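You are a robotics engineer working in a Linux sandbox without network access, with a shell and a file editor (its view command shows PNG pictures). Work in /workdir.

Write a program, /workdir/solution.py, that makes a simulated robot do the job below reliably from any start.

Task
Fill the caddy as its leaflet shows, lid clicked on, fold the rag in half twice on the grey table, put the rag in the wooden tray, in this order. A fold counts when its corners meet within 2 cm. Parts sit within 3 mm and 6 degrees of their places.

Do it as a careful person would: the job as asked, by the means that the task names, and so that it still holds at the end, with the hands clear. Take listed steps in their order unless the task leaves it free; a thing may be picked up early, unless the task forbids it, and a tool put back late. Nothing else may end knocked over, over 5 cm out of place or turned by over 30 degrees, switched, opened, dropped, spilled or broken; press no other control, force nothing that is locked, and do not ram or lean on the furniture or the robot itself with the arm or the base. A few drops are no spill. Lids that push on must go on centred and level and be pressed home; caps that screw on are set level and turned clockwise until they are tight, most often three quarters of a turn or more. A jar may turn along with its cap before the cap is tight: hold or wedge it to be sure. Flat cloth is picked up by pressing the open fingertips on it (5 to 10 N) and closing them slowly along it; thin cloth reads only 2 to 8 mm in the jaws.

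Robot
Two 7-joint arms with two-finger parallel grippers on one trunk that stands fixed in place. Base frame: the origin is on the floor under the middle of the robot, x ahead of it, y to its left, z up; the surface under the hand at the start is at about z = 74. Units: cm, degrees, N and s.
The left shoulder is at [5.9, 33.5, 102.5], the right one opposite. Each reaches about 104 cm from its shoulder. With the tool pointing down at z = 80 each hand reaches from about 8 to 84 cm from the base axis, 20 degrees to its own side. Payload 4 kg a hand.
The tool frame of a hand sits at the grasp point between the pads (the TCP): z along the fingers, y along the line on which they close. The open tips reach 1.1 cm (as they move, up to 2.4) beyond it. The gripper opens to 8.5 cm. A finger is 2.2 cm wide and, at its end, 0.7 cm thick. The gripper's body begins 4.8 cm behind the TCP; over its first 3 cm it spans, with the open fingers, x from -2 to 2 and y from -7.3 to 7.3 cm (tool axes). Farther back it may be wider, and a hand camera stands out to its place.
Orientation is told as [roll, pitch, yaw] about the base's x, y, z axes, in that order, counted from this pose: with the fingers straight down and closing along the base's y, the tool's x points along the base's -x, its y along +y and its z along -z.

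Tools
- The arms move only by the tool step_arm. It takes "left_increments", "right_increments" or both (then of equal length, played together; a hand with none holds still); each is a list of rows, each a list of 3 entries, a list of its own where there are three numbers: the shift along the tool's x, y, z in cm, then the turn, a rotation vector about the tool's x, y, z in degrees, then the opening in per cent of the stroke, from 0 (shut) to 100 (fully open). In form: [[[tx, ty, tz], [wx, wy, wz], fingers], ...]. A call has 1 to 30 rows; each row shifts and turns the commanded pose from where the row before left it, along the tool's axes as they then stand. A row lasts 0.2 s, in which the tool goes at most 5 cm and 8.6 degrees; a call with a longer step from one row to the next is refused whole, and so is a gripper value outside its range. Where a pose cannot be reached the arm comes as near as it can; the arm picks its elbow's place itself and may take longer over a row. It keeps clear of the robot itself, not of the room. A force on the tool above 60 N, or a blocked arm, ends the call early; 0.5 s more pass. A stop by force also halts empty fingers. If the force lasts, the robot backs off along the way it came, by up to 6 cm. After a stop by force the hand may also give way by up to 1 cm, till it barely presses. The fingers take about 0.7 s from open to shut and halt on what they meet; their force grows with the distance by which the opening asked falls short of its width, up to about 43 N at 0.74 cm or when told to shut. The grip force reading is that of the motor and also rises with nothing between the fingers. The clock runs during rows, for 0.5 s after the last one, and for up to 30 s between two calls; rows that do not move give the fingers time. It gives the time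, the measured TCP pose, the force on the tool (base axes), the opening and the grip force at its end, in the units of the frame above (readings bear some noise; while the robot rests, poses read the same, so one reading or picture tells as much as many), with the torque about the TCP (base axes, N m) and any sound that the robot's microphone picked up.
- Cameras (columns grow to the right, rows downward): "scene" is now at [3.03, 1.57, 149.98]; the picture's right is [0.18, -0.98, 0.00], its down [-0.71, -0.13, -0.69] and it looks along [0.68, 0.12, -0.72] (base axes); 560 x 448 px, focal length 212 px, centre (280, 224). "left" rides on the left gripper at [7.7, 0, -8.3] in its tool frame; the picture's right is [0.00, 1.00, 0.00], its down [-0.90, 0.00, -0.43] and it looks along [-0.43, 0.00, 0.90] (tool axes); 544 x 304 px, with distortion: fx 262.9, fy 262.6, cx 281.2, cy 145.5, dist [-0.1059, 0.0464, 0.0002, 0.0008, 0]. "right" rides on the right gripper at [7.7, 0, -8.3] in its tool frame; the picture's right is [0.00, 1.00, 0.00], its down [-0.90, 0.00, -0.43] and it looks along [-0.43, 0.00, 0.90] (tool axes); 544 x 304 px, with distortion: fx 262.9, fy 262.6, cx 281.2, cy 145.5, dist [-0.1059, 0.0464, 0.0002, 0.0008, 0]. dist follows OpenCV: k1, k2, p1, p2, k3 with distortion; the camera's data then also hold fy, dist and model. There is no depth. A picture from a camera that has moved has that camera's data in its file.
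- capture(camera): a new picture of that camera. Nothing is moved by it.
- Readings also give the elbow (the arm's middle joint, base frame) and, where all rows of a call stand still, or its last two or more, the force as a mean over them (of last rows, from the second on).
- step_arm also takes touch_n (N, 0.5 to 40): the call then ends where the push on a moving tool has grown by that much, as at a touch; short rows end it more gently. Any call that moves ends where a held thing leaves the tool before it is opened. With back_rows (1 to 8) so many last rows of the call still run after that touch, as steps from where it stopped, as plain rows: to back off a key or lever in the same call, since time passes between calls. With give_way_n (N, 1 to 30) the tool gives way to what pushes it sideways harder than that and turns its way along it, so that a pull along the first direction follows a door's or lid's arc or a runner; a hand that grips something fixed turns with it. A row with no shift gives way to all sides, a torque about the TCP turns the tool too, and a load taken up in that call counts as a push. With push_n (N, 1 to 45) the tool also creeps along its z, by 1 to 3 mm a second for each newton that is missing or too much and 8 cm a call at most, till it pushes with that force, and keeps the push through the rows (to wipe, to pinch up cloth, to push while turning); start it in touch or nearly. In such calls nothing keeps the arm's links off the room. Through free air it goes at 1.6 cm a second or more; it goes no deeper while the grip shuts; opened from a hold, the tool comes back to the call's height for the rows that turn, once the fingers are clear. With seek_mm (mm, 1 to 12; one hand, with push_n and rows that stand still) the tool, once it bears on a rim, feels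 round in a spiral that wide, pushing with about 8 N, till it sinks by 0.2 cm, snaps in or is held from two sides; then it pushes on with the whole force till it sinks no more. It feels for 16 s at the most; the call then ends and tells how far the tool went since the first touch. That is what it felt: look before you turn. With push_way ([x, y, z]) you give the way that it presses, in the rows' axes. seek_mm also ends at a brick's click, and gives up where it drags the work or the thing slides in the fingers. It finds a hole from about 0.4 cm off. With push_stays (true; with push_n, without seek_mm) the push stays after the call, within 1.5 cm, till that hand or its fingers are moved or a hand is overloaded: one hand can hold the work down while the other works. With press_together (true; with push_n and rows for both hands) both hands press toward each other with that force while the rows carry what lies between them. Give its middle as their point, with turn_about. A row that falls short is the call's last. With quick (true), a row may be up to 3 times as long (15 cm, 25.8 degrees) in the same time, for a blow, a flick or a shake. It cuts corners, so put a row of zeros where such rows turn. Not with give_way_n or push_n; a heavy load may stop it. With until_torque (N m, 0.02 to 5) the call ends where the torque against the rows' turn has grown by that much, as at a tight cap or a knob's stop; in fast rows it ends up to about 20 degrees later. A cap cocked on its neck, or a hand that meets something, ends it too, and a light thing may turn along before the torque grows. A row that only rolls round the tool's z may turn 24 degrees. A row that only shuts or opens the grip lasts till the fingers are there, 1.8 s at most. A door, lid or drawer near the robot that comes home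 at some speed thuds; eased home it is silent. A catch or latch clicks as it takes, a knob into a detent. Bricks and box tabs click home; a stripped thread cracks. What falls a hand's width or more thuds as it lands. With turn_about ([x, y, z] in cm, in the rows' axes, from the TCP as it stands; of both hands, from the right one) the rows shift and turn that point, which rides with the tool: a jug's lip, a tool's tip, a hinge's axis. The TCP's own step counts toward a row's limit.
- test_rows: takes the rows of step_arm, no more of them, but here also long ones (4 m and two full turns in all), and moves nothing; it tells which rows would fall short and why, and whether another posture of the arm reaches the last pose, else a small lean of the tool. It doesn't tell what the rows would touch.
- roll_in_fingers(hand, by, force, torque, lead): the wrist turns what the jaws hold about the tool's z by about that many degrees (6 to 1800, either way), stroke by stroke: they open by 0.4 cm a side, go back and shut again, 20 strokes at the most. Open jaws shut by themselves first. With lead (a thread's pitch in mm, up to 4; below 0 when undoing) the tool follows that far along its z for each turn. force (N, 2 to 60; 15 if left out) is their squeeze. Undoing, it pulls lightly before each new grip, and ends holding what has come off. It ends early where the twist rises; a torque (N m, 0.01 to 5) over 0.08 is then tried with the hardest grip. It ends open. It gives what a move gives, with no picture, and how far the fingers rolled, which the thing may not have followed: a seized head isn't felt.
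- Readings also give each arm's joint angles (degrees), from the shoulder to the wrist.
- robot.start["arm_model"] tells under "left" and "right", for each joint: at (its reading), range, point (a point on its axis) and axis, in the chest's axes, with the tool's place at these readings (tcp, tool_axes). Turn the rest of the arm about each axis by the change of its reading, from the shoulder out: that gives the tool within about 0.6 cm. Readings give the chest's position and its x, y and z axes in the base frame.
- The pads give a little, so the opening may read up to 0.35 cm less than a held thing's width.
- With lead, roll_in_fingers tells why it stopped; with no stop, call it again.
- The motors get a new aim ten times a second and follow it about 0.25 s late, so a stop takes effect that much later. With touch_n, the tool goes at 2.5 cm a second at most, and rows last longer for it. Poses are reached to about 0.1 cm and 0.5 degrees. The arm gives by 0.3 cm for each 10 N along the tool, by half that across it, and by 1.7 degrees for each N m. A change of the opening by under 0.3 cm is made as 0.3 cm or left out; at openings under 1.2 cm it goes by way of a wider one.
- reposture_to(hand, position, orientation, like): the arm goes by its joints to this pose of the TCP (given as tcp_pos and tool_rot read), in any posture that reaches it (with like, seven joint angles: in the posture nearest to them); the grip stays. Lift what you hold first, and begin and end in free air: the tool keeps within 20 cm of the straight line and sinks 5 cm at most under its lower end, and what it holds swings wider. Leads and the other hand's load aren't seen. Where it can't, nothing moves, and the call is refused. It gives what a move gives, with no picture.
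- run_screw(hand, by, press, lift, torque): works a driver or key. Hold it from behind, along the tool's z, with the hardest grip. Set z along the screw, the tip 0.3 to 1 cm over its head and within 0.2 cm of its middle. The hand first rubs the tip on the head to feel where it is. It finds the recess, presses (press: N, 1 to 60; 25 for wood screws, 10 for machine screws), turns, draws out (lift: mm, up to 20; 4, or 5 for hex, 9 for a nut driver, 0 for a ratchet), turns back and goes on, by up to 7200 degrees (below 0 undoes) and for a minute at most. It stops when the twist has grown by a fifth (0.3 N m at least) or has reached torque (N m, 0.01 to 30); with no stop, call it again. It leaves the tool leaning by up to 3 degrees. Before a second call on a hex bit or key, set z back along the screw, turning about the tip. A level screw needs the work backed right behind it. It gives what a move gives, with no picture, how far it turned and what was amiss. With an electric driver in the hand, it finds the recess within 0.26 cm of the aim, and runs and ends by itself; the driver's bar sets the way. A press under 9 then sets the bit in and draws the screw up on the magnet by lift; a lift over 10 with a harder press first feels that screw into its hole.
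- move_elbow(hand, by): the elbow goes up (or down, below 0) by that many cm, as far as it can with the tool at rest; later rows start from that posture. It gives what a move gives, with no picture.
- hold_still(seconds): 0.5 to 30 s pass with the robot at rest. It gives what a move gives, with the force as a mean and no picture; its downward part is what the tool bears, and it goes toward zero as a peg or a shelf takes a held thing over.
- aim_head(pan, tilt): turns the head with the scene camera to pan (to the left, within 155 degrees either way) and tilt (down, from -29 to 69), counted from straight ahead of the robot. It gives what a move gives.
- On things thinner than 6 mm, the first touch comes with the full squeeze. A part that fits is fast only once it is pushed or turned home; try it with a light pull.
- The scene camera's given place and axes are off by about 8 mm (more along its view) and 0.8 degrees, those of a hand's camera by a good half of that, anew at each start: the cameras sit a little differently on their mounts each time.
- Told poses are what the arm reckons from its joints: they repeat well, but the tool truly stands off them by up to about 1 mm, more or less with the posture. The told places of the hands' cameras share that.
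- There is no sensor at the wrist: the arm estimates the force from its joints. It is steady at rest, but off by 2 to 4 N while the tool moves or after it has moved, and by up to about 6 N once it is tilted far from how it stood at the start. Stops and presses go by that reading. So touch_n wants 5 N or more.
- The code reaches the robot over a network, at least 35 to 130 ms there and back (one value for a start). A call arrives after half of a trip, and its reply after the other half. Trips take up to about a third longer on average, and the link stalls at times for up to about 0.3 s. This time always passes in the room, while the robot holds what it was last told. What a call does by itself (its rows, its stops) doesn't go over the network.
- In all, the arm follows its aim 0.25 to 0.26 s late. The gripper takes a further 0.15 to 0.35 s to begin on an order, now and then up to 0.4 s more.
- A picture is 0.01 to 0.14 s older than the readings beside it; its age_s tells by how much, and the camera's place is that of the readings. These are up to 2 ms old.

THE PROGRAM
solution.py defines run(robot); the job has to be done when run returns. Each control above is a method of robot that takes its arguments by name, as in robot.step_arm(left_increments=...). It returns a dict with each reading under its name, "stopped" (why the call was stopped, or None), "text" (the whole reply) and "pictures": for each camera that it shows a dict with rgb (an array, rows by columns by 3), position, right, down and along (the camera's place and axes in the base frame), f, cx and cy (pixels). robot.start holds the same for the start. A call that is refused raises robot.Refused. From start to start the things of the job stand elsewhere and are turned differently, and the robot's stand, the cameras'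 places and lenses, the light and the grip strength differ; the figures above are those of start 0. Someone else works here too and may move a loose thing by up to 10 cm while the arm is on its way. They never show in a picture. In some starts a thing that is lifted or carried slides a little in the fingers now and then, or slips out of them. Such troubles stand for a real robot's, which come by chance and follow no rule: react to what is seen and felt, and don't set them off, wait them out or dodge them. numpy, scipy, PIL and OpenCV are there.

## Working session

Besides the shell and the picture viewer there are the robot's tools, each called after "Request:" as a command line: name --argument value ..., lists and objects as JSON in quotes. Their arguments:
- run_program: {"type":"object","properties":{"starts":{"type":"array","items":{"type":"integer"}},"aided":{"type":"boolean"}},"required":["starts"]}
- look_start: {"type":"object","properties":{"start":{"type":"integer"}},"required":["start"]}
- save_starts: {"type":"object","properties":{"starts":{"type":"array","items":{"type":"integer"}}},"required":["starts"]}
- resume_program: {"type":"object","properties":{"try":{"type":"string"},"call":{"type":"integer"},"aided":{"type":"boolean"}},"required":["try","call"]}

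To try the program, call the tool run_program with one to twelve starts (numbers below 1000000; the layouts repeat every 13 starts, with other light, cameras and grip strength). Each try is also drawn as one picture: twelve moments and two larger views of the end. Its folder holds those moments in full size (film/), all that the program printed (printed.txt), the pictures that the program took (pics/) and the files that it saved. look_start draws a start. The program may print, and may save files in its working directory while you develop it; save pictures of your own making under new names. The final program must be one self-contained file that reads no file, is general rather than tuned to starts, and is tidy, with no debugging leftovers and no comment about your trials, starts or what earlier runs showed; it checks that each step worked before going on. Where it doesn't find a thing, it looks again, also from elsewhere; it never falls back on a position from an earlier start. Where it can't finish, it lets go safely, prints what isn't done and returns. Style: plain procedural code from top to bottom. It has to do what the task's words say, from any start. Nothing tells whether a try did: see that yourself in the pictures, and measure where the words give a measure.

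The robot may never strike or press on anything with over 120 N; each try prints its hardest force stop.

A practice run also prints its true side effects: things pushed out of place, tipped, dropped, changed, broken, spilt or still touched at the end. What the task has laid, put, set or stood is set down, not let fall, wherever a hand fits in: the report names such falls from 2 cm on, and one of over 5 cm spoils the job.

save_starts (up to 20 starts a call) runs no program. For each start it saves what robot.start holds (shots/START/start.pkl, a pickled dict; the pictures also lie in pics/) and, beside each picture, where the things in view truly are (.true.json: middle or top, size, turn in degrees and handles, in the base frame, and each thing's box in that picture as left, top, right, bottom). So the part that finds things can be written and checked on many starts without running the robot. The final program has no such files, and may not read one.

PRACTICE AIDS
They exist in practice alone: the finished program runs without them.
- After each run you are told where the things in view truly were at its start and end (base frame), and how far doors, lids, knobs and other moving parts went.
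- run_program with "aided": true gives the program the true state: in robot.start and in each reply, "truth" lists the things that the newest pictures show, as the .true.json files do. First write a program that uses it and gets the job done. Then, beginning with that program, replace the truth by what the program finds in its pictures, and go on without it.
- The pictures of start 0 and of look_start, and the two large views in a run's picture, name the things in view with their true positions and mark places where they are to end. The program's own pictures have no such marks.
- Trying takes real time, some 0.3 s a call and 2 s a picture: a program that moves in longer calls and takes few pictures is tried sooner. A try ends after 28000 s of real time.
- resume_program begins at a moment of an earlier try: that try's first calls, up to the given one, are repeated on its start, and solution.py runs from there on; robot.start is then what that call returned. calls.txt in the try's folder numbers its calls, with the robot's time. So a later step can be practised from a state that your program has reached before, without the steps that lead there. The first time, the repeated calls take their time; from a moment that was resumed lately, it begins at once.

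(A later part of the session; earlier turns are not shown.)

```bash
cd /workdir && cat src/c_camera.py src/d_find.py
```

```text
# ---------------------------------------------------------------- pictures

CELL = 0.2      # the spacing of the grid on which pictures are redrawn from above


def neutral(rgb):
    """The tint that a camera gives to grey: the commonest one among the bright, pale pixels."""
    pixels = rgb.reshape(-1, 3).astype(float)
    pixels = pixels[(pixels.min(1) > 70) & (pixels.max(1) < 250)]
    tint = np.log(pixels[:, [0, 2]] / pixels[:, [1]])
    counts, bins, _ = np.histogram2d(*tint.T, bins=35, range=[[-0.35, 0.35]] * 2)
    peak = np.unravel_index(cv2.GaussianBlur(counts, (0, 0), 1).argmax(), counts.shape)
    red, blue = np.median(tint[np.abs(tint - bins[list(peak)] - 0.01).max(1) < 0.06], axis=0)
    return np.exp([red, 0, blue])


def develop(picture, camera):
    """A picture with its colours balanced and its camera's data as arrays."""
    if camera not in state['tint']:
        state['tint'][camera] = neutral(picture['rgb'])
    rgb = cv2.GaussianBlur((picture['rgb'] / state['tint'][camera]).astype(np.float32), (0, 0), 0.6)
    return {
        'camera': camera,
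        'rgb': rgb,
        'position': np.array(picture['position'], float),
        'axes': np.array([picture['right'], picture['down'], picture['along']], float),
        'lens': np.array([[picture['f'], 0, picture['cx']],
                          [0, picture.get('fy', picture['f']), picture['cy']], [0, 0, 1]]),
        'dist': np.array(picture.get('dist', np.zeros(5)), float),
    }


def capture(camera):
    """A picture taken with the robot at rest."""
    state['reply'] = state['robot'].hold_still(seconds=0.5)
    reply = state['robot'].capture(camera=camera)
    note_picture(camera, reply)  #dbg
    return develop(reply['pictures'][camera], camera)


def mount(view, fix=None):
    """The camera's place and axes, corrected by its mounting error (shift, turn)."""
    fix = state['fix'][view['camera']] if fix is None else fix
    return view['position'] + fix[:3] @ view['axes'], about(fix[3:], 1) @ view['axes']


def to_pixels(view, points, fix=None):
    position, axes = mount(view, fix)
    local = (points - position) @ axes.T
    x, y = np.moveaxis(local[..., :2] / np.maximum(local[..., 2:], 0.1), -1, 0)
    k1, k2, p1, p2, k3 = view['dist']
    r = np.minimum(x * x + y * y, 3)
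    gain = 1 + k1 * r + k2 * r ** 2 + k3 * r ** 3
    bent = np.stack([x * gain + 2 * p1 * x * y + p2 * (r + 2 * x * x),
                     y * gain + 2 * p2 * x * y + p1 * (r + 2 * y * y)], -1)
    return bent * np.diag(view['lens'])[:2] + view['lens'][:2, 2]


def sample(view, pixels):
    """The colours at a grid of pixels; NaN outside the picture."""
    pixels = np.clip(pixels, -9, 9999).astype(np.float32)
    return cv2.remap(view['rgb'], pixels[..., 0], pixels[..., 1], cv2.INTER_LINEAR,
                     borderValue=(np.nan,) * 3)


def from_above(view, centre, half, height):
    """The picture redrawn on a level grid at that height over the table, and the grid."""
    ticks = np.arange(-half, half, CELL)
    grid = np.stack(np.meshgrid(centre[0] + ticks, centre[1] + ticks, [TABLE + height]), -1)[:, :, 0]
    return sample(view, to_pixels(view, grid)), grid


def is_colour(rgb, name):
    """Which of these colours belong to a named kind, by their tint; white is brighter and warmer than the table."""
    lifted = np.maximum(rgb, 0) + 10
    red, blue = np.log(lifted[..., 0] / lifted[..., 1]), np.log(lifted[..., 2] / lifted[..., 1])
    if name == 'wood':
        return (red > 0.14) & (red < 0.55) & (blue < -0.17)
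    if name == 'red':
        return (red > 0.2) & (blue > -0.03 - 0.3 * red)
    if name == 'orange':
        return (red > 0.2) & (red - blue > 0.7) & (blue < -0.3) & (rgb[..., 0] > 130 - 100 * (red - blue > 1.1))
    if name == 'green':
        return (red < -0.2) & (blue < 0.03)
    if name == 'blue':
        return (blue > 0.13) & (blue - red > 0.25)
    if name == 'cream':
        return (blue < -0.1) & (red > -0.03) & (red < 0.2)
    if name == 'sponge':
        return is_colour(rgb, 'green') | is_colour(rgb, 'orange')
    pale = (np.abs(red) < 0.17) & (blue < 0.17) & (blue > -0.45) & (rgb[..., 1] > 70)
    around = cv2.blur(np.where(pale[..., None], np.dstack([rgb[..., 0], blue, pale]), 0), (81, 81))
    table_red, table_blue = np.moveaxis(around[..., :2] / (around[..., 2:] + 1e-6), -1, 0)
    return pale & (rgb[..., 0] / (table_red + 1) + 1.3 * (table_blue - blue) > 1.1)


# ---------------------------------------------------------------- fitting shapes to pictures

def turned(profile, x=0.0, y=0.0):
    """The points of a round shape, from its profile of (radius, height)."""
    angles = np.radians(np.arange(0, 360, 7.5))
    return np.array([[x + radius * np.cos(a), y + radius * np.sin(a), z] for radius, z in profile for a in angles])


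def box(length, width, low, high, x=0.0, y=0.0):
    return np.array([[x + i * length / 2, y + j * width / 2, z] for i in (-1, 1) for j in (-1, 1) for z in (low, high)])


def placed(points, pose):
    """Points of a shape at a pose: x, y, z, then roll, pitch, yaw."""
    return Rotation.from_euler('xyz', pose[3:], degrees=True).apply(points) + pose[:3]


def outline(view, shape, pose):
    """Points on the outline of a shape's convex pieces and round its holes, with their normals in the picture."""
    pieces, solid = shape['pieces'] + shape.get('holes', []), len(shape['pieces'])
    corners = [to_pixels(view, placed(piece, pose)).astype(np.float32) for piece in pieces]
    hulls = [cv2.convexHull(c, clockwise=k >= solid, returnPoints=False).ravel() for k, c in enumerate(corners)]
    points, ahead = [pieces[0][0]], [pieces[0][0]]
    for k, (piece, c, hull) in enumerate(zip(pieces, corners, hulls)):
        others = [corners[m][hulls[m]] for m in range(solid) if m != k and k < solid]
        for i, j in zip(hull, np.roll(hull, -1)):
            if min(piece[i, 2], piece[j, 2]) < shape.get('shaded_below', -1):
                continue
            count = int(np.clip(np.linalg.norm(c[j] - c[i]) / 4, 1, 60))
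            for t in (np.arange(count) + 0.5) / count:
                if all(cv2.pointPolygonTest(o, (c[i] + t * (c[j] - c[i])).tolist(), True) < -1 for o in others):
                    points.append(piece[i] + t * (piece[j] - piece[i]))
                    ahead.append(points[-1] + 0.01 * (piece[j] - piece[i]))
    along = to_pixels(view, placed(ahead, pose)) - to_pixels(view, placed(points, pose))
    return np.array(points), along[:, ::-1] * [1, -1] / (np.linalg.norm(along, axis=1, keepdims=True) + 1e-9)


def find_edges(view, pixels, normals, contrast, reach):
    """The sharpest edge along each normal, within reach pixels; NaN where there is none.

    The contrast weighs red, green and blue so that the inside comes out higher; with None any edge counts.
    """
    steps = np.arange(-reach - 1.5, reach + 1.6, 0.5)
    rgb = sample(view, pixels[:, None] + steps[:, None] * normals[:, None])
    change = rgb[:, :-4] - rgb[:, 4:]
    strength = np.linalg.norm(change, axis=2) if contrast is None else change @ contrast
    before, middle, after, steps = strength[:, :-2], strength[:, 1:-1], strength[:, 2:], steps[3:-3]
    peaks = np.where((middle >= before) & (middle > after), middle, 0)
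    rows, best = np.arange(len(pixels)), (peaks / (1 + (steps / reach) ** 2)).argmax(1)
    a, b, c = before[rows, best], middle[rows, best], after[rows, best]
    return np.where(peaks[rows, best] > 7, steps[best] + 0.25 * (a - c) / np.minimum(a - 2 * b + c, -1e-6), np.nan)


def match(view, shape, pose, reach):
    """Pairs the outline with the edges in a picture; also gives the share of it in view that found one."""
    points, normals = outline(view, shape, pose)
    pixels = to_pixels(view, placed(points, pose))
    offset = find_edges(view, pixels, normals, shape['contrast'], reach)
    found = np.isfinite(offset)
    pairs = view, points[found], normals[found], ((pixels * normals).sum(1) + offset)[found]
    in_view = np.isfinite(sample(view, pixels[None])[0, :, 0]).sum()
    return pairs, np.sum(np.abs(offset[found]) < 1.3) / max(in_view, 0.4 * len(points))


def misses(pairs, pose, fix=None):
    view, points, normals, edges = pairs
    return (to_pixels(view, placed(points, pose), fix) * normals).sum(1) - edges


def solve(residuals, spread, scale):
    """The robust least-squares step, whose entries are expected within about spread."""
    def all_residuals(step):
        r = residuals(step * spread)
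        return np.r_[r / np.sqrt(1 + (r / scale) ** 2 / 2), step]
    return least_squares(all_residuals, np.zeros(len(spread)), diff_step=1e-4, max_nfev=25).x * spread


def fit(views, shape, pose, freedom, reaches=(12, 6, 3, 2)):
    """Moves a pose along the rows of freedom till the outline fits; gives it with the share that fits."""
    for reach in reaches:
        pairs = [match(view, shape, pose, reach)[0] for view in views]
        step = solve(lambda s: np.concatenate([misses(p, pose + s @ freedom) for p in pairs]),
                     np.ones(len(freedom)), reach / 2)
        pose = pose + step @ freedom
    return pose, np.mean([match(view, shape, pose, 2)[1] for view in views])


# ---------------------------------------------------------------- finding the things

# A shape's origin is the middle of its foot, which rests at one of its levels over the table.
# Its patch is what shows from above: colour, length, width (none if it is round) and height.
HANDLE = turned([(0.55, -7.52), (0.7, -7.05), (0.7, 1.5), (0.7, 2.5)])[:, ::-1] + 0.7 * Z
AT_FERRULE = HANDLE[:, 0] > 2
SHAPES = {
    'caddy': {'pieces': [box(19, 11, 0, 1), turned([(3.25, 1), (3.25, 2.8)], -5, 2),
                         turned([(2.8, 1), (2.8, 2.2)], 5, 2),
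                         box(0.8, 3.7, 1, 2.8, -6, -3.4), box(0.8, 3.7, 1, 2.8, 3, -3.4)],
              'holes': [turned([(2.55, 2.78)], -5, 2), turned([(2.15, 2.2)], 5, 2)], 'shaded_below': 0.5,
              'contrast': (1, 0, -1), 'levels': [0], 'patch': ('wood', 19, 11, 1.2)},
    'jar': {'pieces': [turned([(2.08, 6)])],
            'contrast': (0, 0, -1), 'levels': [0, 1], 'patch': ('white', 4.4, None, 5.6)},
    'lid': {'pieces': [turned([(2.6, 0.05), (2.6, 1.4)])],
            'contrast': (1, -1, 0), 'levels': [0, 1, 6.1], 'patch': ('red', 5.2, None, 1)},
    'damper': {'pieces': [turned([(1.85, 3), (1.3, 3.4)])],
               'contrast': (1, -1, 0), 'levels': [0, 1], 'patch': ('orange', 3.5, None, 3)},
    'brush': {'pieces': [HANDLE[~AT_FERRULE | (HANDLE[:, 2] > 0.69)]], 'holes': [HANDLE[AT_FERRULE & (HANDLE[:, 2] > 1)]],
              'contrast': (-1, 0, 1), 'levels': [0, 1.15, 1.9], 'patch': ('blue', 10, 1.4, 1.8)},
}
# The round parts as whole bodies about their middles, for when they have tipped over.
BODIES = {
    'jar': {'pieces': [turned([(2.45, -3), (2.5, 1.6), (2.25, 3)])], 'half': 3.0,
            'contrast': None, 'warmth': 0.12, 'patch': ('white', 5, None, 3)},
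    'lid': {'pieces': [turned([(2.6, -0.7), (2.6, 0.7)])], 'half': 0.7,
            'contrast': (1, -1, 0), 'warmth': 0.9, 'patch': ('red', 4.6, None, 2)},
    'damper': {'pieces': [turned([(2.1, -1.7), (2.1, 0.7), (1.85, 1.3), (1.3, 1.7)])], 'half': 1.7,
               'contrast': (0, 1, -1.5), 'warmth': 0.5, 'patch': ('sponge', 4, None, 2)},
}
SLIDE, RISE, TURN = np.eye(6)[:2] * 2, np.eye(6)[2:3], np.eye(6)[5:] * 10      # ways in which a fit may move
LOOKOUTS = [(-12, -33, 270, 55), (10, -33, 270, 55), (-2, -46, 270, 50), (0, -24, 270, 45),
            (14, -33, 180, 40), (-8, -36, 180, 40), (4, -40, 270, 38)]     # from the rag: x, y; yaw, distance


def look(target, yaw, distance, pitch=0.0):
    """A picture from at least that far off, with the target in the part that the fingers leave free."""
    for more in range(0, 20, 2):
        pose = within_reach('right', target, pointing(yaw, pitch), CAMERA + (distance + more) * about(Y, -15.5) @ Z)
        if clearance(*pose, STROKE, obstacles([])) > 1.5:
            break
    travel(*pose)
    return capture('right')


def stencil(length, breadth, yaw):
    """A filter that gives 1 on a patch of that size with none of its colour around it."""
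    ticks = np.arange(-int((length / 2 + 4) / CELL), int((length / 2 + 4) / CELL) + 1) * CELL
    along, across, _ = np.moveaxis(np.stack(np.meshgrid(ticks, ticks, [0.0]), -1)[:, :, 0] @ about(Z, yaw), -1, 0)
    if breadth is None:
        beyond = np.hypot(along, across) - length / 2
    else:
        beyond = np.maximum(np.abs(along) - length / 2, np.abs(across) - breadth / 2)
    inside, around = beyond < -0.1, (beyond > 0.4) & (beyond < 1.6)
    return (inside / inside.sum() - around / around.sum()).astype(np.float32)


def spots(views, patch, centre, half):
    """The likeliest few places and yaws of a patch on which two of the pictures agree, with their scores."""
    colour, length, breadth, height = patch
    maps = [from_above(view, centre, half + length / 2, height) for view in views]
    masks = [is_colour(rgb, colour).astype(np.float32) for rgb, _ in maps]
    yaws, grid, agreed = range(0, 180, 5) if breadth else [0], maps[0][1], []
    for yaw in yaws:
        scores = [cv2.filter2D(mask, -1, stencil(length, breadth, yaw), borderType=cv2.BORDER_REPLICATE) for mask in masks]
        agreed.append(scores[0] if len(views) == 1 else np.sort([cv2.dilate(s, np.ones((3, 3))) for s in scores], 0)[-2])
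    best, found = np.max(agreed, 0), []
    while best.max() > 0.3 and len(found) < 4:
        row, column = np.unravel_index(best.argmax(), best.shape)
        yaw = yaws[np.argmax([scores[row, column] for scores in agreed])]
        found.append((np.r_[flat(grid[row, column]), 0, 0, yaw], best.max()))
        best[np.linalg.norm(grid - grid[row, column], axis=2) < 0.7 * length] = 0
    return found


def right_way_round(view, name, rough):
    """A full pose from a patch: the rings tell the caddy's ends apart, the bristles those of the brush."""
    choices = [rough + [0, 0, 0, 0, 0, turn] for turn in (0, 180)]
    if name == 'caddy':
        fits = [fit([view], SHAPES[name], pose, np.vstack([SLIDE, TURN])) for pose in choices]
        return max(fits, key=lambda found: found[1])[0]
    if name == 'brush':
        choices = [np.r_[placed([2.5, 0, 1.15], pose), pose[3:]] for pose in choices]
        tuft = np.array([[[x, y, 0.7] for x in np.linspace(5, 7, 9)] for y in np.linspace(-0.4, 0.4, 5)])
        return max(choices, key=lambda pose: is_colour(
            sample(view, to_pixels(view, tuft @ about(Z, -pose[5]) + pose[:3])), 'cream').mean())
    return rough


def settle(views, name, pose):
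    """Fits a thing to the pictures, at the nearest of its levels; gives its pose and the share that fits."""
    shape, ways = SHAPES[name], np.vstack([SLIDE, TURN]) if name in ('caddy', 'brush') else SLIDE
    if len(shape['levels']) > 1:
        pose = fit(views, shape, pose, np.vstack([ways, RISE]))[0]
        pose[2] = min(TABLE + np.array(shape['levels']), key=lambda level: abs(level - 0.15 - pose[2]))
    return fit(views, shape, pose, ways, (6, 3, 2))


def search(views, name, centre, half):
    """The pose of a thing whose patch and outline both show within that square; or None."""
    best, found = 0, None
    for rough, score in spots(views, SHAPES[name]['patch'], centre, half):
        nearest = sorted(views, key=lambda view: np.linalg.norm(to_pixels(view, rough[:3]) - [280, 100]))[:2]
        pose, share = settle(nearest, name, right_way_round(nearest[0], name, rough))
        if share > 0.42 and score * share > best:
            best, found = score * share, pose
    if found is not None: note_fit(name, found, best, 'search')  #dbg
    return found


def lookout_pictures(views):
    """Gives two pictures of the table's right half, then one more from a new place each time."""
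    for count, (x, y, yaw, distance) in enumerate(LOOKOUTS, 1):
        if len(views) < count:
            views.append(look(state['middle'] + [x, y, 0], yaw, distance))
        if count > 1:
            yield views[:count]


def survey(names, views):
    """Finds things wherever they stand on the right half of the table."""
    missing = list(names)
    for pictures in lookout_pictures(views):
        for name in list(missing):
            pose = search(pictures, name, state['middle'] + [6, -30, 0], 40)
            if pose is not None:
                state['pose'][name] = pose
                missing.remove(name)
        if not missing:
            return
    raise Trouble('the ' + ' and the '.join(missing) + ' cannot be found')


def measure(view, name, least=0.5):
    """Renews a thing's pose from a close picture, even if it was moved; tells whether it was seen."""
    known = state['pose'][name]
    pose, share = settle([view], name, known)
    note_fit(name, pose, share, '')  #dbg
    if share < least:
        pose = search([view], name, known, 13)
    if pose is not None:
        state['pose'][name] = pose if name in ('caddy', 'brush') else np.r_[pose[:5], known[5]]
    return pose is not None


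def warmth(views, body, pose, end):
    """How much redder than blue one end of a round body is, in the pictures that face it."""
    face, way = placed(turned([(1, body['half'] * end)]), pose), placed(end * Z, pose) - pose[:3]
    colours = [sample(view, to_pixels(view, face)[None])[0] for view in views
               if way @ unit(view['position'] - pose[:3]) > 0.25]
    tints = [np.log((rgb[:, 0].mean() + 10) / (rgb[:, 2].mean() + 10)) for rgb in colours if np.isfinite(rgb).all()]
    return np.mean(tints) if tints else body['warmth']


def find_tipped(name, near):
    """The middle of a round part that lies anyhow near that place, and the way its top points; or None."""
    body, freedom = BODIES[name], np.vstack([SLIDE, RISE, np.eye(6)[4:] * 25])
    views = [look(flat(near) + 3 * Z, easy_yaw('right', near) + twist, 32, -15) for twist in (120, 0, -120)]
    best, found = 0.45, None
    for rough, _ in spots(views, body['patch'], near, 13)[:3]:
        for tilt, yaw in [(0, 0), (180, 0)] + [(tilt, yaw) for tilt in (45, 90) for yaw in range(0, 360, 45)]:
            pose, share = fit(views, body, np.r_[rough[:2], TABLE + body['patch'][3], 0, tilt, yaw], freedom, (10, 5, 3))
            top = placed(Z, pose) - pose[:3]
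            score = share + np.clip(warmth(views, body, pose, 1) - warmth(views, body, pose, -1), -0.15, 0.15) + 0.04 * top[2]
            if score > best:
                best, found = score, (pose[:3], top)
    note_tipped(name, found, best)  #dbg
    return found


def calibrate(far_views):
    """Finds the right camera's mounting error by looking at the caddy from three sides."""
    shape, ways = SHAPES['caddy'], np.vstack([SLIDE, TURN])
    pose, views = state['pose']['caddy'], []
    for twist, distance in ((90, 25), (0, 21), (-90, 25)):
        views.append(look(pose[:3] + Z, easy_yaw('right', pose[:3]) + twist, distance, 15.5))
    pose, fix = right_way_round(views[0], 'caddy', pose), np.zeros(6)
    for reach in (30, 20, 12, 6, 3, 2):
        state['fix']['right'] = fix
        pairs, shares = zip(*[match(view, shape, pose, reach) for view in views + far_views])
        step = solve(lambda s: np.concatenate([misses(p, pose + s[6:] @ ways, fix + s[:6]) for p in pairs]),
                     np.r_[[0.5] * 6, 1, 1, 1], reach / 2)
        pose, fix = pose + step[6:] @ ways, fix + step[:6]
    note('= calib', fix, np.array(shares))  #dbg
    note_fit('caddy', pose, 0, 'calib')  #dbg
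    worked = min(shares[:3]) > 0.35
    state['pose']['caddy'], state['fix']['right'] = pose, fix * worked
    return worked
```

```bash
cd /workdir && cat src/e_caddy.py src/y_debug.py src/z_run.py
```

```text
# ---------------------------------------------------------------- filling the caddy

# In the leaflet's order. Heights are over a part's foot; the place is its foot's, in the axes of its base,
# whose rim stands that much higher. The label and the bristles point the leaflet's way at the caddy's yaw.
PARTS = {
    'jar': {'width': 5.0, 'opening': 7.5, 'tips': 3.3, 'top': 6.0, 'base': 'caddy', 'place': (-5, 2, 1), 'rim': 1.8},
    'lid': {'width': 5.2, 'opening': 7.2, 'tips': 0.35, 'top': 1.4, 'base': 'jar', 'place': (0, 0, 5.1), 'rim': 1.0},
    'damper': {'width': 4.2, 'opening': 6.2, 'tips': 1.6, 'top': 3.4, 'base': 'caddy', 'place': (5, 2, 1), 'rim': 1.3},
    'brush': {'width': 1.4, 'opening': 3.4, 'tips': -0.1, 'top': 1.4, 'base': 'caddy', 'place': (0, -3.4, 1.9), 'rim': 0.9},
}
KEYED = ('jar', 'brush')
HOVER = 12.0


def place_of(name):
    base = state['pose'][PARTS[name]['base']]
    return np.r_[placed(PARTS[name]['place'], base), base[3:]]


def obstacles(but):
    """Upright cylinders (x, y, radius, top) round the things and round the leaflet behind the rag."""
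    posts = [(state['middle'][0] + x, state['middle'][1] + y, 3, TABLE + top)
             for x, top in ((19, 8), (22, 17), (25, 27), (30, 27)) for y in range(-21, 22, 3)]
    for name in set(state['pose']) - set(but):
        pose = state['pose'][name]
        if name == 'caddy':
            posts += [(*placed([x, y, 0], pose)[:2], 3, TABLE + 2.8) for x in np.linspace(-7, 7, 5) for y in (-3, 3)]
        elif name == 'brush':
            posts += [(*placed([x, 0, 0], pose)[:2], 1.8, pose[2] + 1.4) for x in np.linspace(-6, 6, 7)]
        else:
            posts.append((*pose[:2], PARTS[name]['width'] / 2, pose[2] + PARTS[name]['top']))
    return np.array(posts)


def clearance(position, axes, opening, posts):
    """The least gap between the right hand at that pose and the obstacles."""
    tip, side = tip_length(opening), opening / 2
    layers = [(1.1, side, tip), (1.1, side + 0.9, tip), (1.3, side + 1.5, tip - 1.5), (1.5, side + 2.6, tip - 3),
              (2, 3.5, -4.2), (2, 7.3, -4.2), (5, 6, -12), (6, 6, -22)]
    hand = [(x, y, z) for deep, wide, z in layers for x in (-deep, 0, deep) for y in (-wide, wide)]
    hand += [(x, y, -5.3) for x in (5.2, 10.2) for y in (-5.3, -1.8, 1.8, 5.3)]
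    points = (position + np.array(hand) @ axes.T)[:, None]
    beside = np.linalg.norm(points[..., :2] - posts[:, :2], axis=2) - posts[:, 2]
    return np.maximum(beside, points[..., 2] - posts[:, 3]).min()


def hold_point(name, pose, pitch):
    """Where the fingers meet a part that stands at that pose."""
    return pose[:3] + Z * (PARTS[name]['tips'] + 1.1 * abs(np.sin(np.radians(pitch))) + 0.5)


def grasp_pose(name, point, yaw, pitch):
    """The tool pose that holds a part at that point."""
    axes = pointing(yaw, pitch)
    return point - axes[:, 2] * (tip_length(PARTS[name]['width']) - 0.5), axes


def rate_grasp(name, point, yaw, pitch, posts):
    """How good a grasp is: room round the hand counts most, then an easy wrist."""
    position, axes = grasp_pose(name, point, yaw, pitch)
    twist = abs(wrap(yaw - easy_yaw('right', position)))
    lengths = [stretch('right', position + by, axes) for by in (0, 5 * Z, -HOVER * axes[:, 2])]
    if twist > 155 or min(lengths) < 26 or max(lengths) > 70.5:
        return -np.inf
    return min(clearance(position, axes, PARTS[name]['opening'], posts), 1.8) - twist / 400 - abs(pitch) / 40


def choose_grasp(name):
    """The yaw and pitch with which to take a part, and the yaw with which to set it down."""
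    pose, place = state['pose'][name], place_of(name)
    under = ['jar'] if name == 'lid' else []
    on_caddy = ['caddy'] + under if np.linalg.norm((pose - place)[:2]) < 2 else []
    here, there = obstacles([name] + on_caddy), obstacles([name, 'caddy'] + under)
    turn = place[5] - pose[5] if name in KEYED else 0
    yaws = pose[5] + np.arange(0, 360, 180 if name == 'brush' else 10)
    options = []
    for pitch in (0, 8, -8, 14, -14, 20, -20, 26, 32):
        taking = [rate_grasp(name, hold_point(name, pose, pitch), yaw, pitch, here) for yaw in yaws]
        setting = [rate_grasp(name, hold_point(name, place, pitch), yaw + turn, pitch, there) for yaw in yaws]
        for i, yaw in enumerate(yaws):
            j = i if name in KEYED else int(np.argmax(setting))
            options.append((taking[i] + setting[j], yaw, pitch, yaws[j] + turn))
    rating, yaw, pitch, last_yaw = max(options)
    note('= plan', name, np.array([rating, yaw % 360, pitch, last_yaw % 360]))  #dbg
    if rating == -np.inf:
        raise Trouble('the ' + name + ' is out of reach')
    return yaw, pitch, last_yaw


def read_label(sides=None):
    """Renews the jar's yaw from its green label, seen from these sides; tells whether it was seen."""
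    jar, angles = state['pose']['jar'], np.arange(360)
    outward = np.stack([np.cos(np.radians(angles)), np.sin(np.radians(angles)), 0 * angles], -1)
    votes, easy = np.zeros(360), easy_yaw('right', jar[:3])
    for side in easy + np.array([75, -75]) if sides is None else sides:
        view = look(jar[:3] + 3.5 * Z, easy + np.clip(wrap(side + 180 - easy), -150, 150), 21, -28)
        pose, share = fit([view], SHAPES['jar'], jar, SLIDE, (8, 4, 2))
        note_fit('jar', pose, share, 'label')  #dbg
        if share < 0.5:
            return False
        wall = pose[:3] + 2.5 * outward + np.linspace(2.4, 4.0, 17)[:, None, None] * Z
        green = np.minimum(is_colour(sample(view, to_pixels(view, wall)), 'green').mean(0) * 3, 1)
        to_camera = (mount(view)[0] - wall[0]) * [1, 1, 0]
        facing = (to_camera * outward).sum(1) / np.linalg.norm(to_camera, axis=1)
        votes += np.maximum(facing - 0.3, 0) * (2 * green - 1)
    on_label = np.clip((59 - np.abs(wrap(angles - angles[:, None] + 90))) / 6 + 0.5, 0, 1)
    jar[5] = (on_label @ votes).argmax()
    note_fit('jar', jar, (on_label @ votes).max(), 'yaw')  #dbg
    return True


def hover_over(name):
    """Brings the open hand over a part, following it if it has been moved; gives the grasp."""
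    for _ in range(5):
        known = state['pose'][name].copy()
        yaw, pitch, last_yaw = choose_grasp(name)
        position, axes = grasp_pose(name, hold_point(name, known, pitch), yaw, pitch)
        travel(position - HOVER * axes[:, 2], axes, PARTS[name]['opening'])
        if not measure(capture('right'), name):
            survey([name], [])
        elif np.linalg.norm((state['pose'][name] - known)[:2]) < 1:
            return yaw + wrap(state['pose'][name][5] - known[5]), pitch, last_yaw
        if name == 'jar':
            read_label()
    raise Trouble('the ' + name + ' cannot be measured')


def take(name, position, axes):
    """Grips a part with the tool at that pose and lifts it a little."""
    part = PARTS[name]
    move({'right': [(position - (part['top'] - part['tips'] + 1.5) * axes[:, 2], axes, part['opening'])]})
    for _ in range(2):
        move({'right': [(position, axes, part['opening'])]}, step=0.5, touch_n=8)
        if np.linalg.norm(tool('right')[0] - position) < 0.3:
            break
    else:
        raise Trouble('the fingers met something beside the ' + name)
    jaws(['right'], part['width'] + np.array([0.5, 0, -0.3, -0.9, -0.9, -0.9]))
    if abs(width('right') - part['width']) > 0.45:
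        raise Trouble('the jaws missed the ' + name)
    state['taken'] = position, axes
    shift('right', 1.2 * Z, step=0.6)


def carry(name, position, axes, foot):
    """Takes the held part close to its place, low over the table till something tall is in its way."""
    start, start_axes = tool('right')
    posts, grip = obstacles([name]), state['opening']['right']
    tall, reach = posts[posts[:, 3] > TABLE + 3.5], 9 if name == 'brush' else 4
    low, high = TABLE + np.array([4.2, 8.6]) - (axes @ foot)[2]
    way = np.linspace(np.r_[start, attitude('right', start, start_axes)],
                      np.r_[position, attitude('right', position, axes)], 25)
    way = [(np.r_[p[:2], low], about(p[3:6], 1) @ pointing(p[6]), grip) for p in way]
    free = [clearance(p, a, PARTS[name]['width'], posts) > 0.7
            and np.all(np.linalg.norm(p[:2] - tall[:, :2], axis=1) > tall[:, 2] + reach)
            for p, a, _ in way + [(np.r_[place_of(name)[:2], low], axes, grip)]]
    if all(free):
        path = [way[0], way[-1]]
    else:
        last = way[max(free.index(False) - 1, 0)]
        path = ([way[0], last] if free[0] else []) + [(np.r_[p[:2], high], a, grip) for p, a, _ in (last, way[-1])]
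    move({'right': path}, step=2.5)
    if abs(width('right') - PARTS[name]['width']) > 0.6:
        raise Trouble('the ' + name + ' has slipped out')


def find_base(view, name):
    """Renews the pose of a part's base and of what sits on it; tells whether it stands where it stood."""
    base = PARTS[name]['base']
    known = state['pose'][base].copy()
    seen = measure(view, base, 0.3)
    if not seen:
        survey(['caddy'], [])
    if base == 'caddy' or not seen:
        for part in state['seated']:
            state['pose'][part] = place_of(part)
    return seen and np.linalg.norm((state['pose'][base] - known)[:2]) < 1


def line_up(name, foot, last_yaw, pitch):
    """Sees the held part and its place in one picture; gives the tool pose that seats the part."""
    planned = place_of(name)[5]
    for _ in range(4):
        axes = pointing(last_yaw + (place_of(name)[5] - planned) * (name in KEYED), pitch)
        carry(name, place_of(name)[:3] - axes @ (CAMERA + 14 * about(Y, -8.5) @ Z), axes, foot)
        view = capture('right')
        position, axes = tool('right')
        guess = np.r_[position + axes @ foot, 0, 0, place_of(name)[5]]
        fits = [fit([view], SHAPES[name], guess - np.r_[sunk * Z, 0, 0, 0], np.eye(6)[:3] * 0.5, reaches)
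                for sunk, reaches in ((0, (6, 3, 2)), (0.5, (6, 3, 2)), (1, (6, 3, 2)), (0, (20, 10, 5, 3, 2)))]
        held, share = max(fits, key=lambda found: found[1])
        note_fit(name, held, share, 'held', guess)  #dbg
        if share > 0.3:
            foot = axes.T @ (held[:3] - position)
        if find_base(view, name):
            axes = pointing(last_yaw + (place_of(name)[5] - planned) * (name in KEYED), pitch)
            return place_of(name)[:3] - axes @ foot, axes, foot
    raise Trouble('the caddy cannot be measured')


def set_down(name, foot, last_yaw, pitch):
    """Lowers the held part into its place, feeling for it if it bears on the rim, and lets go."""
    part, grip = PARTS[name], state['opening']['right']
    for _ in range(3):
        position, axes, foot = line_up(name, foot, last_yaw, pitch)
        on_rim = position[2] + 0.15 + part['rim'] / 2
        move({'right': [(np.r_[position[:2], tool('right')[0][2]], axes, grip)]}, step=2)
        move({'right': [(position + (part['rim'] + 0.8) * Z, axes, grip)]}, step=2)
        move({'right': [(position - 0.8 * Z, axes, grip)]}, step=0.25, touch_n=6)
        note('= touch', name, tool('right')[0] - position, state['reply']['right_wrist_force'], state['snapped'])  #dbg
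        if tool('right')[0][2] > on_rim:
            jaws(['right'], [grip] * 5, push_n=10, seek_mm=5, push_way=(axes.T @ -Z).tolist())
            note('= SEEK', name, tool('right')[0] - position, state['reply']['stopped'])  #dbg
        if tool('right')[0][2] < on_rim:
            jaws(['right'], part['width'] + np.array([0, 1.2, 1.2, 1.2]))
            state['taken'], state['pose'][name] = None, place_of(name)
            shift('right', (part['top'] - part['tips'] + 1.5) * Z, step=1.5)
            return
        shift('right', 2 * Z, step=1)
    raise Trouble('the ' + name + ' does not go into its place')


def press_lid():
    """Presses the lid home with the shut fingertips; tells whether it has clicked."""
    top = state['pose']['lid'][:3] + PARTS['lid']['top'] * Z
    position, axes = within_reach('right', top, pointing(attitude('right', *tool('right'))[3]))
    move({'right': [(position + 2 * Z, axes, 0)] * 4 + [(position + 0.8 * Z, axes, 0)]}, step=1)
    for force in (25, 40):
        jaws(['right'], [0] * 10, push_n=force)
        note('= press', force, tool('right')[0] - position, state['snapped'])  #dbg
        if state['snapped']:
            break
    shift('right', 3 * Z, step=1.5)
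    return state['snapped']


def is_in_place(name):
    """Looks at a part that was set down, together with its base."""
    position, axes = tool('right')
    travel(hold_point(name, place_of(name), 0) - (HOVER + 3.5) * axes[:, 2], axes, STROKE)
    view = capture('right')
    if not (measure(view, name, 0.35) and (name == 'lid' or find_base(view, name))):
        return False
    if name == 'jar' and not read_label(state['pose']['caddy'][5] - 90 + np.array([-45, 45])):
        return False
    error = state['pose'][name] - place_of(name)
    note('= check', name, error[:3], wrap(error[5]).round(1))  #dbg
    turned_right = name not in KEYED or abs(wrap(error[5])) < 3.5
    return np.linalg.norm(error[:2]) < (0.2 if name == 'brush' else 0.45) and abs(error[2]) < 0.7 and turned_right


def is_holding():
    return state['taken'] is not None and width('right') > state['opening']['right'] + 0.3


def lower_and_open():
    """Lowers a part that is in the jaws till it bears, opens them and draws the hand back."""
    if is_holding():
        shift('right', (TABLE + 1 - tool('right')[0][2]) * Z, step=0.4, touch_n=6)
    state['taken'] = None
    jaws(['right'], [min(max(state['opening']['right'], width('right') + 2), STROKE)] * 4)
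    shift('right', -5 * tool('right')[1][:, 2] + 2 * Z, step=1.5)


def put_back(name):
    """Frees the hand after a trouble; a part that is still held goes back to where it was taken."""
    if is_holding():
        (position, axes), (here, axes_here), grip = state['taken'], tool('right'), state['opening']['right']
        level = max(here[2], position[2]) + 4
        try:
            move({'right': [(np.r_[here[:2], level], axes_here, grip), (np.r_[position[:2], level], axes, grip)]}, step=2)
        except Trouble as trouble:
            print('On the way back:', trouble)
    if state['taken']:
        state['pose'][name] = np.r_[flat(tool('right')[0]), state['pose'][name][3:]]
    lower_and_open()


def stand_up(name, middle, top):
    """Grips a tipped part across its axis, turns it toward upright and sets it down where it first stood."""
    tilt, posts = min(np.degrees(np.arccos(top[2])), 88), obstacles([name])
    point, home = np.r_[middle[:2], max(middle[2] - 0.3, TABLE + 1.4)], flat(state['home'][name]) + 2 * Z
    rating, yaw, pitch, last_pitch = max(
        (rate_grasp(name, point, yaw, pitch, posts) - abs(pitch + way * tilt) / 40, yaw, pitch, pitch + way * tilt)
        for yaw, way in ((bearing(top) + 180, 1), (bearing(top), -1))
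        for pitch in range(-30, 61, 3) if -31 < pitch + way * tilt < 61)
    last_yaw = max(range(0, 360, 15), key=lambda yaw: rate_grasp(name, home, yaw, last_pitch, posts))
    note('= stand', name, np.array([rating, yaw % 360, pitch, last_yaw, last_pitch]))  #dbg
    if rating == -np.inf:
        raise Trouble('the tipped ' + name + ' is out of reach')
    position, axes = grasp_pose(name, point, yaw, pitch)
    travel(position - 8 * axes[:, 2] + 4 * Z, axes, PARTS[name]['opening'])
    take(name, position, axes)
    grip = state['opening']['right']
    move({'right': [(*grasp_pose(name, flat(point) + 11 * Z, yaw, pitch), grip),
                    (*grasp_pose(name, flat(home) + 11 * Z, last_yaw, last_pitch), grip),
                    (*grasp_pose(name, flat(home) + 5 * Z, last_yaw, last_pitch), grip)]}, step=3)
    state['pose'][name] = state['home'][name]
    lower_and_open()


def recover(name):
    """Finds a round part again after a trouble and, if it has tipped over, stands it up."""
    for _ in range(4):
        found = find_tipped(name, state['pose'][name][:3])
        if found is None:
            for rough, _ in spots(next(lookout_pictures([])), BODIES[name]['patch'], state['middle'] + [6, -30, 0], 40):
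                found = found or find_tipped(name, rough[:3])
        if found is None:
            raise Trouble('the ' + name + ' cannot be found')
        middle, top = found
        state['pose'][name] = np.r_[middle - BODIES[name]['half'] * Z, 0, 0, 0]
        if top[2] > np.cos(np.radians(12)):
            return
        stand_up(name, middle, top)
    raise Trouble('the ' + name + ' does not stand')


def install(name):
    """Moves a part to its place in the caddy, trying again till it is seen to sit there."""
    troubled = False
    for _ in range(6):
        try:
            if troubled and name in BODIES:
                recover(name)
            if name == 'jar' and (troubled or not state['label read']):
                state['label read'] = read_label()
            troubled = False
            yaw, pitch, last_yaw = hover_over(name)
            position, axes = grasp_pose(name, hold_point(name, state['pose'][name], pitch), yaw, pitch)
            take(name, position, axes)
            set_down(name, axes.T @ (state['pose'][name][:3] - position), last_yaw, pitch)
            clicked = name != 'lid' or press_lid()
            if is_in_place(name) and clicked:
                state['seated'].append(name)
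                return
        except Trouble as trouble:
            print('Trying again:', trouble)
            troubled = True
            put_back(name)
    raise Trouble('the ' + name + ' is not in its place')


def fill_caddy():
    for _ in range(3):
        views = []
        survey(['caddy'], views)
        if calibrate(views[:2]):
            break
    else:
        raise Trouble('the camera cannot be set by the caddy')
    survey(PARTS, views)
    state['home'], state['label read'] = dict(state['pose']), False
    for name in PARTS:
        install(name)


import builtins, pickle, os
np.set_printoptions(precision=2, suppress=True, linewidth=200)
NAMES={'caddy':'paste caddy','jar':'paste jar','lid':'jar lid','damper':'sponge damper','brush':'round brush'}
DBG={'n':0,'T':{}}
def note(*a):
    with open('log.txt','a') as f: builtins.print(*a,file=f)
def note_call(rows,options):
    r=state['reply'];ex=[l[:140] for l in r['text'].split('\n') if l and not l.startswith(('clock','left_','right_','chest','head pan','left joints','right joints','stops so'))]
    s=f"  t={r['clock']} {options or ''}"
    for h in rows: s+=f" | {h[0]} {r[h+'_tcp_pos']} {r[h+'_tool_rot']} F{r[h+'_wrist_force']} w{r[h+'_width']} J{np.round(r[h+'_joint angles']).astype(int).tolist()}"
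    bad=(r['stopped'] and ('touch_n' not in options or 'left the' in r['stopped'])) or 'out of reach' in r['text']
    note(('!!' if bad else '')+s.replace(', ',' '),r['stopped'] or '',ex or '')
def note_picture(camera,r):
    import sys
    r={**state['reply'],**r};DBG['n']+=1;f=sys._getframe(2);tag=f.f_code.co_name
    if tag=='look': tag=f.f_back.f_code.co_name
    DBG['now']={t['name']:t for t in r.get('truth',[])};DBG['T'].update(DBG['now'])
    pickle.dump((r['pictures'][camera],{**{k:v for k,v in r.items() if k!='pictures'},'fix':dict(state['fix']),'pose':{k:v.copy() for k,v in state['pose'].items()}}),open(f"snap_{DBG['n']:02d}_{tag}.pkl",'wb'))
    note(f"  picture {DBG['n']} {tag}")
def note_fit(name,pose,share,tag,guess=None):
    t=DBG['now'].get(NAMES[name]);e=''
    if t:
        tp=np.array([*t['centre'][:2],t['centre'][2]-t['size'][2]/2,0,0,t['yaw']]);d=pose-tp;R=pointing(attitude('right',*tool('right'))[3])*[1,1,-1]
        e=f"err {R.T@d[:3]} {wrap(d[5]):.1f}"+(f" TILT {t['tilt']}" if t['tilt']>2 and name!='brush' else '')
        if guess is not None: e+=f" slip {R.T@(tp-guess)[:3]}"
    note(f"= fit {DBG['n']} {name} {tag or ''} {share:.2f} {e}")
def note_end():
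    T=DBG['T']
    if 'paste caddy' not in T: return
    c=T['paste caddy'];o='= END'
    for n in PARTS:
        t=T.get(NAMES[n])
        if t: o+=f" {n} {about(Z,-c['yaw'])@(np.array(t['centre'])-c['centre']+[0,0,1.4-t['size'][2]/2])-PARTS[n]['place']}"+(f" {wrap(t['yaw']-c['yaw'])}" if n in KEYED else '')
    note(o)


def note_tipped(name,found,score):
    t=DBG['now'].get(NAMES[name])
    if found is None or t is None: return note('= tipped',name,found,t)
    note(f"= tipped {DBG['n']} {name} {score:.2f} err {found[0]-t['centre']} tilt {np.degrees(np.arccos(found[1][2])):.0f} at {bearing(found[1]):.0f} true {t['tilt']} {t['yaw']} {t.get('foot_top_z')}")
# ---------------------------------------------------------------- the job

def rag_mask(view, centre, half):
    """The largest blue patch on the table, redrawn from above, and the grid."""
    rgb, grid = from_above(view, centre, half, 0.1)
    blue = cv2.morphologyEx(is_colour(rgb, 'blue').astype(np.uint8), cv2.MORPH_OPEN, np.ones((3, 3)))
    _, labels = cv2.connectedComponents(blue)
    sizes = np.bincount(labels.ravel(), weights=blue.ravel())
    return (labels == sizes.argmax()) & (blue > 0), grid


def run(robot):
    state.update(robot=robot, reply=robot.start, opening={hand: STROKE for hand in HANDS}, tint={}, pose={},
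                 fix={'right': np.zeros(6), 'scene': np.zeros(6)}, seated=[], taken=None, snapped=False)
    note('== start', os.getcwd().split('start')[-1])  #dbg
    try:
        unwind('left', np.array([22.0, 27, 102]))
        unwind('right', np.array([40.0, -42, 108]))
        mask, grid = rag_mask(capture('scene'), [55, 5], 45)
        state['middle'] = flat(grid[mask].mean(0))
        note('= middle', state['middle'], DBG['T'].get('rag', {}).get('centre'))  #dbg
        fill_caddy()
        look(state['middle'] - [2, 0, 0], 180, 52, 10)
        look(state['middle'] - [14, 0, 0], 180, 35, 10)
        look(state['middle'] + [21, -8, 13], 315, 34, -25)
        unwind('right', np.array([40.0, -42, 108]))
    except Trouble as trouble:
        note('!! GAVE UP', trouble)
    capture('scene')
    note_end()  #dbg
```

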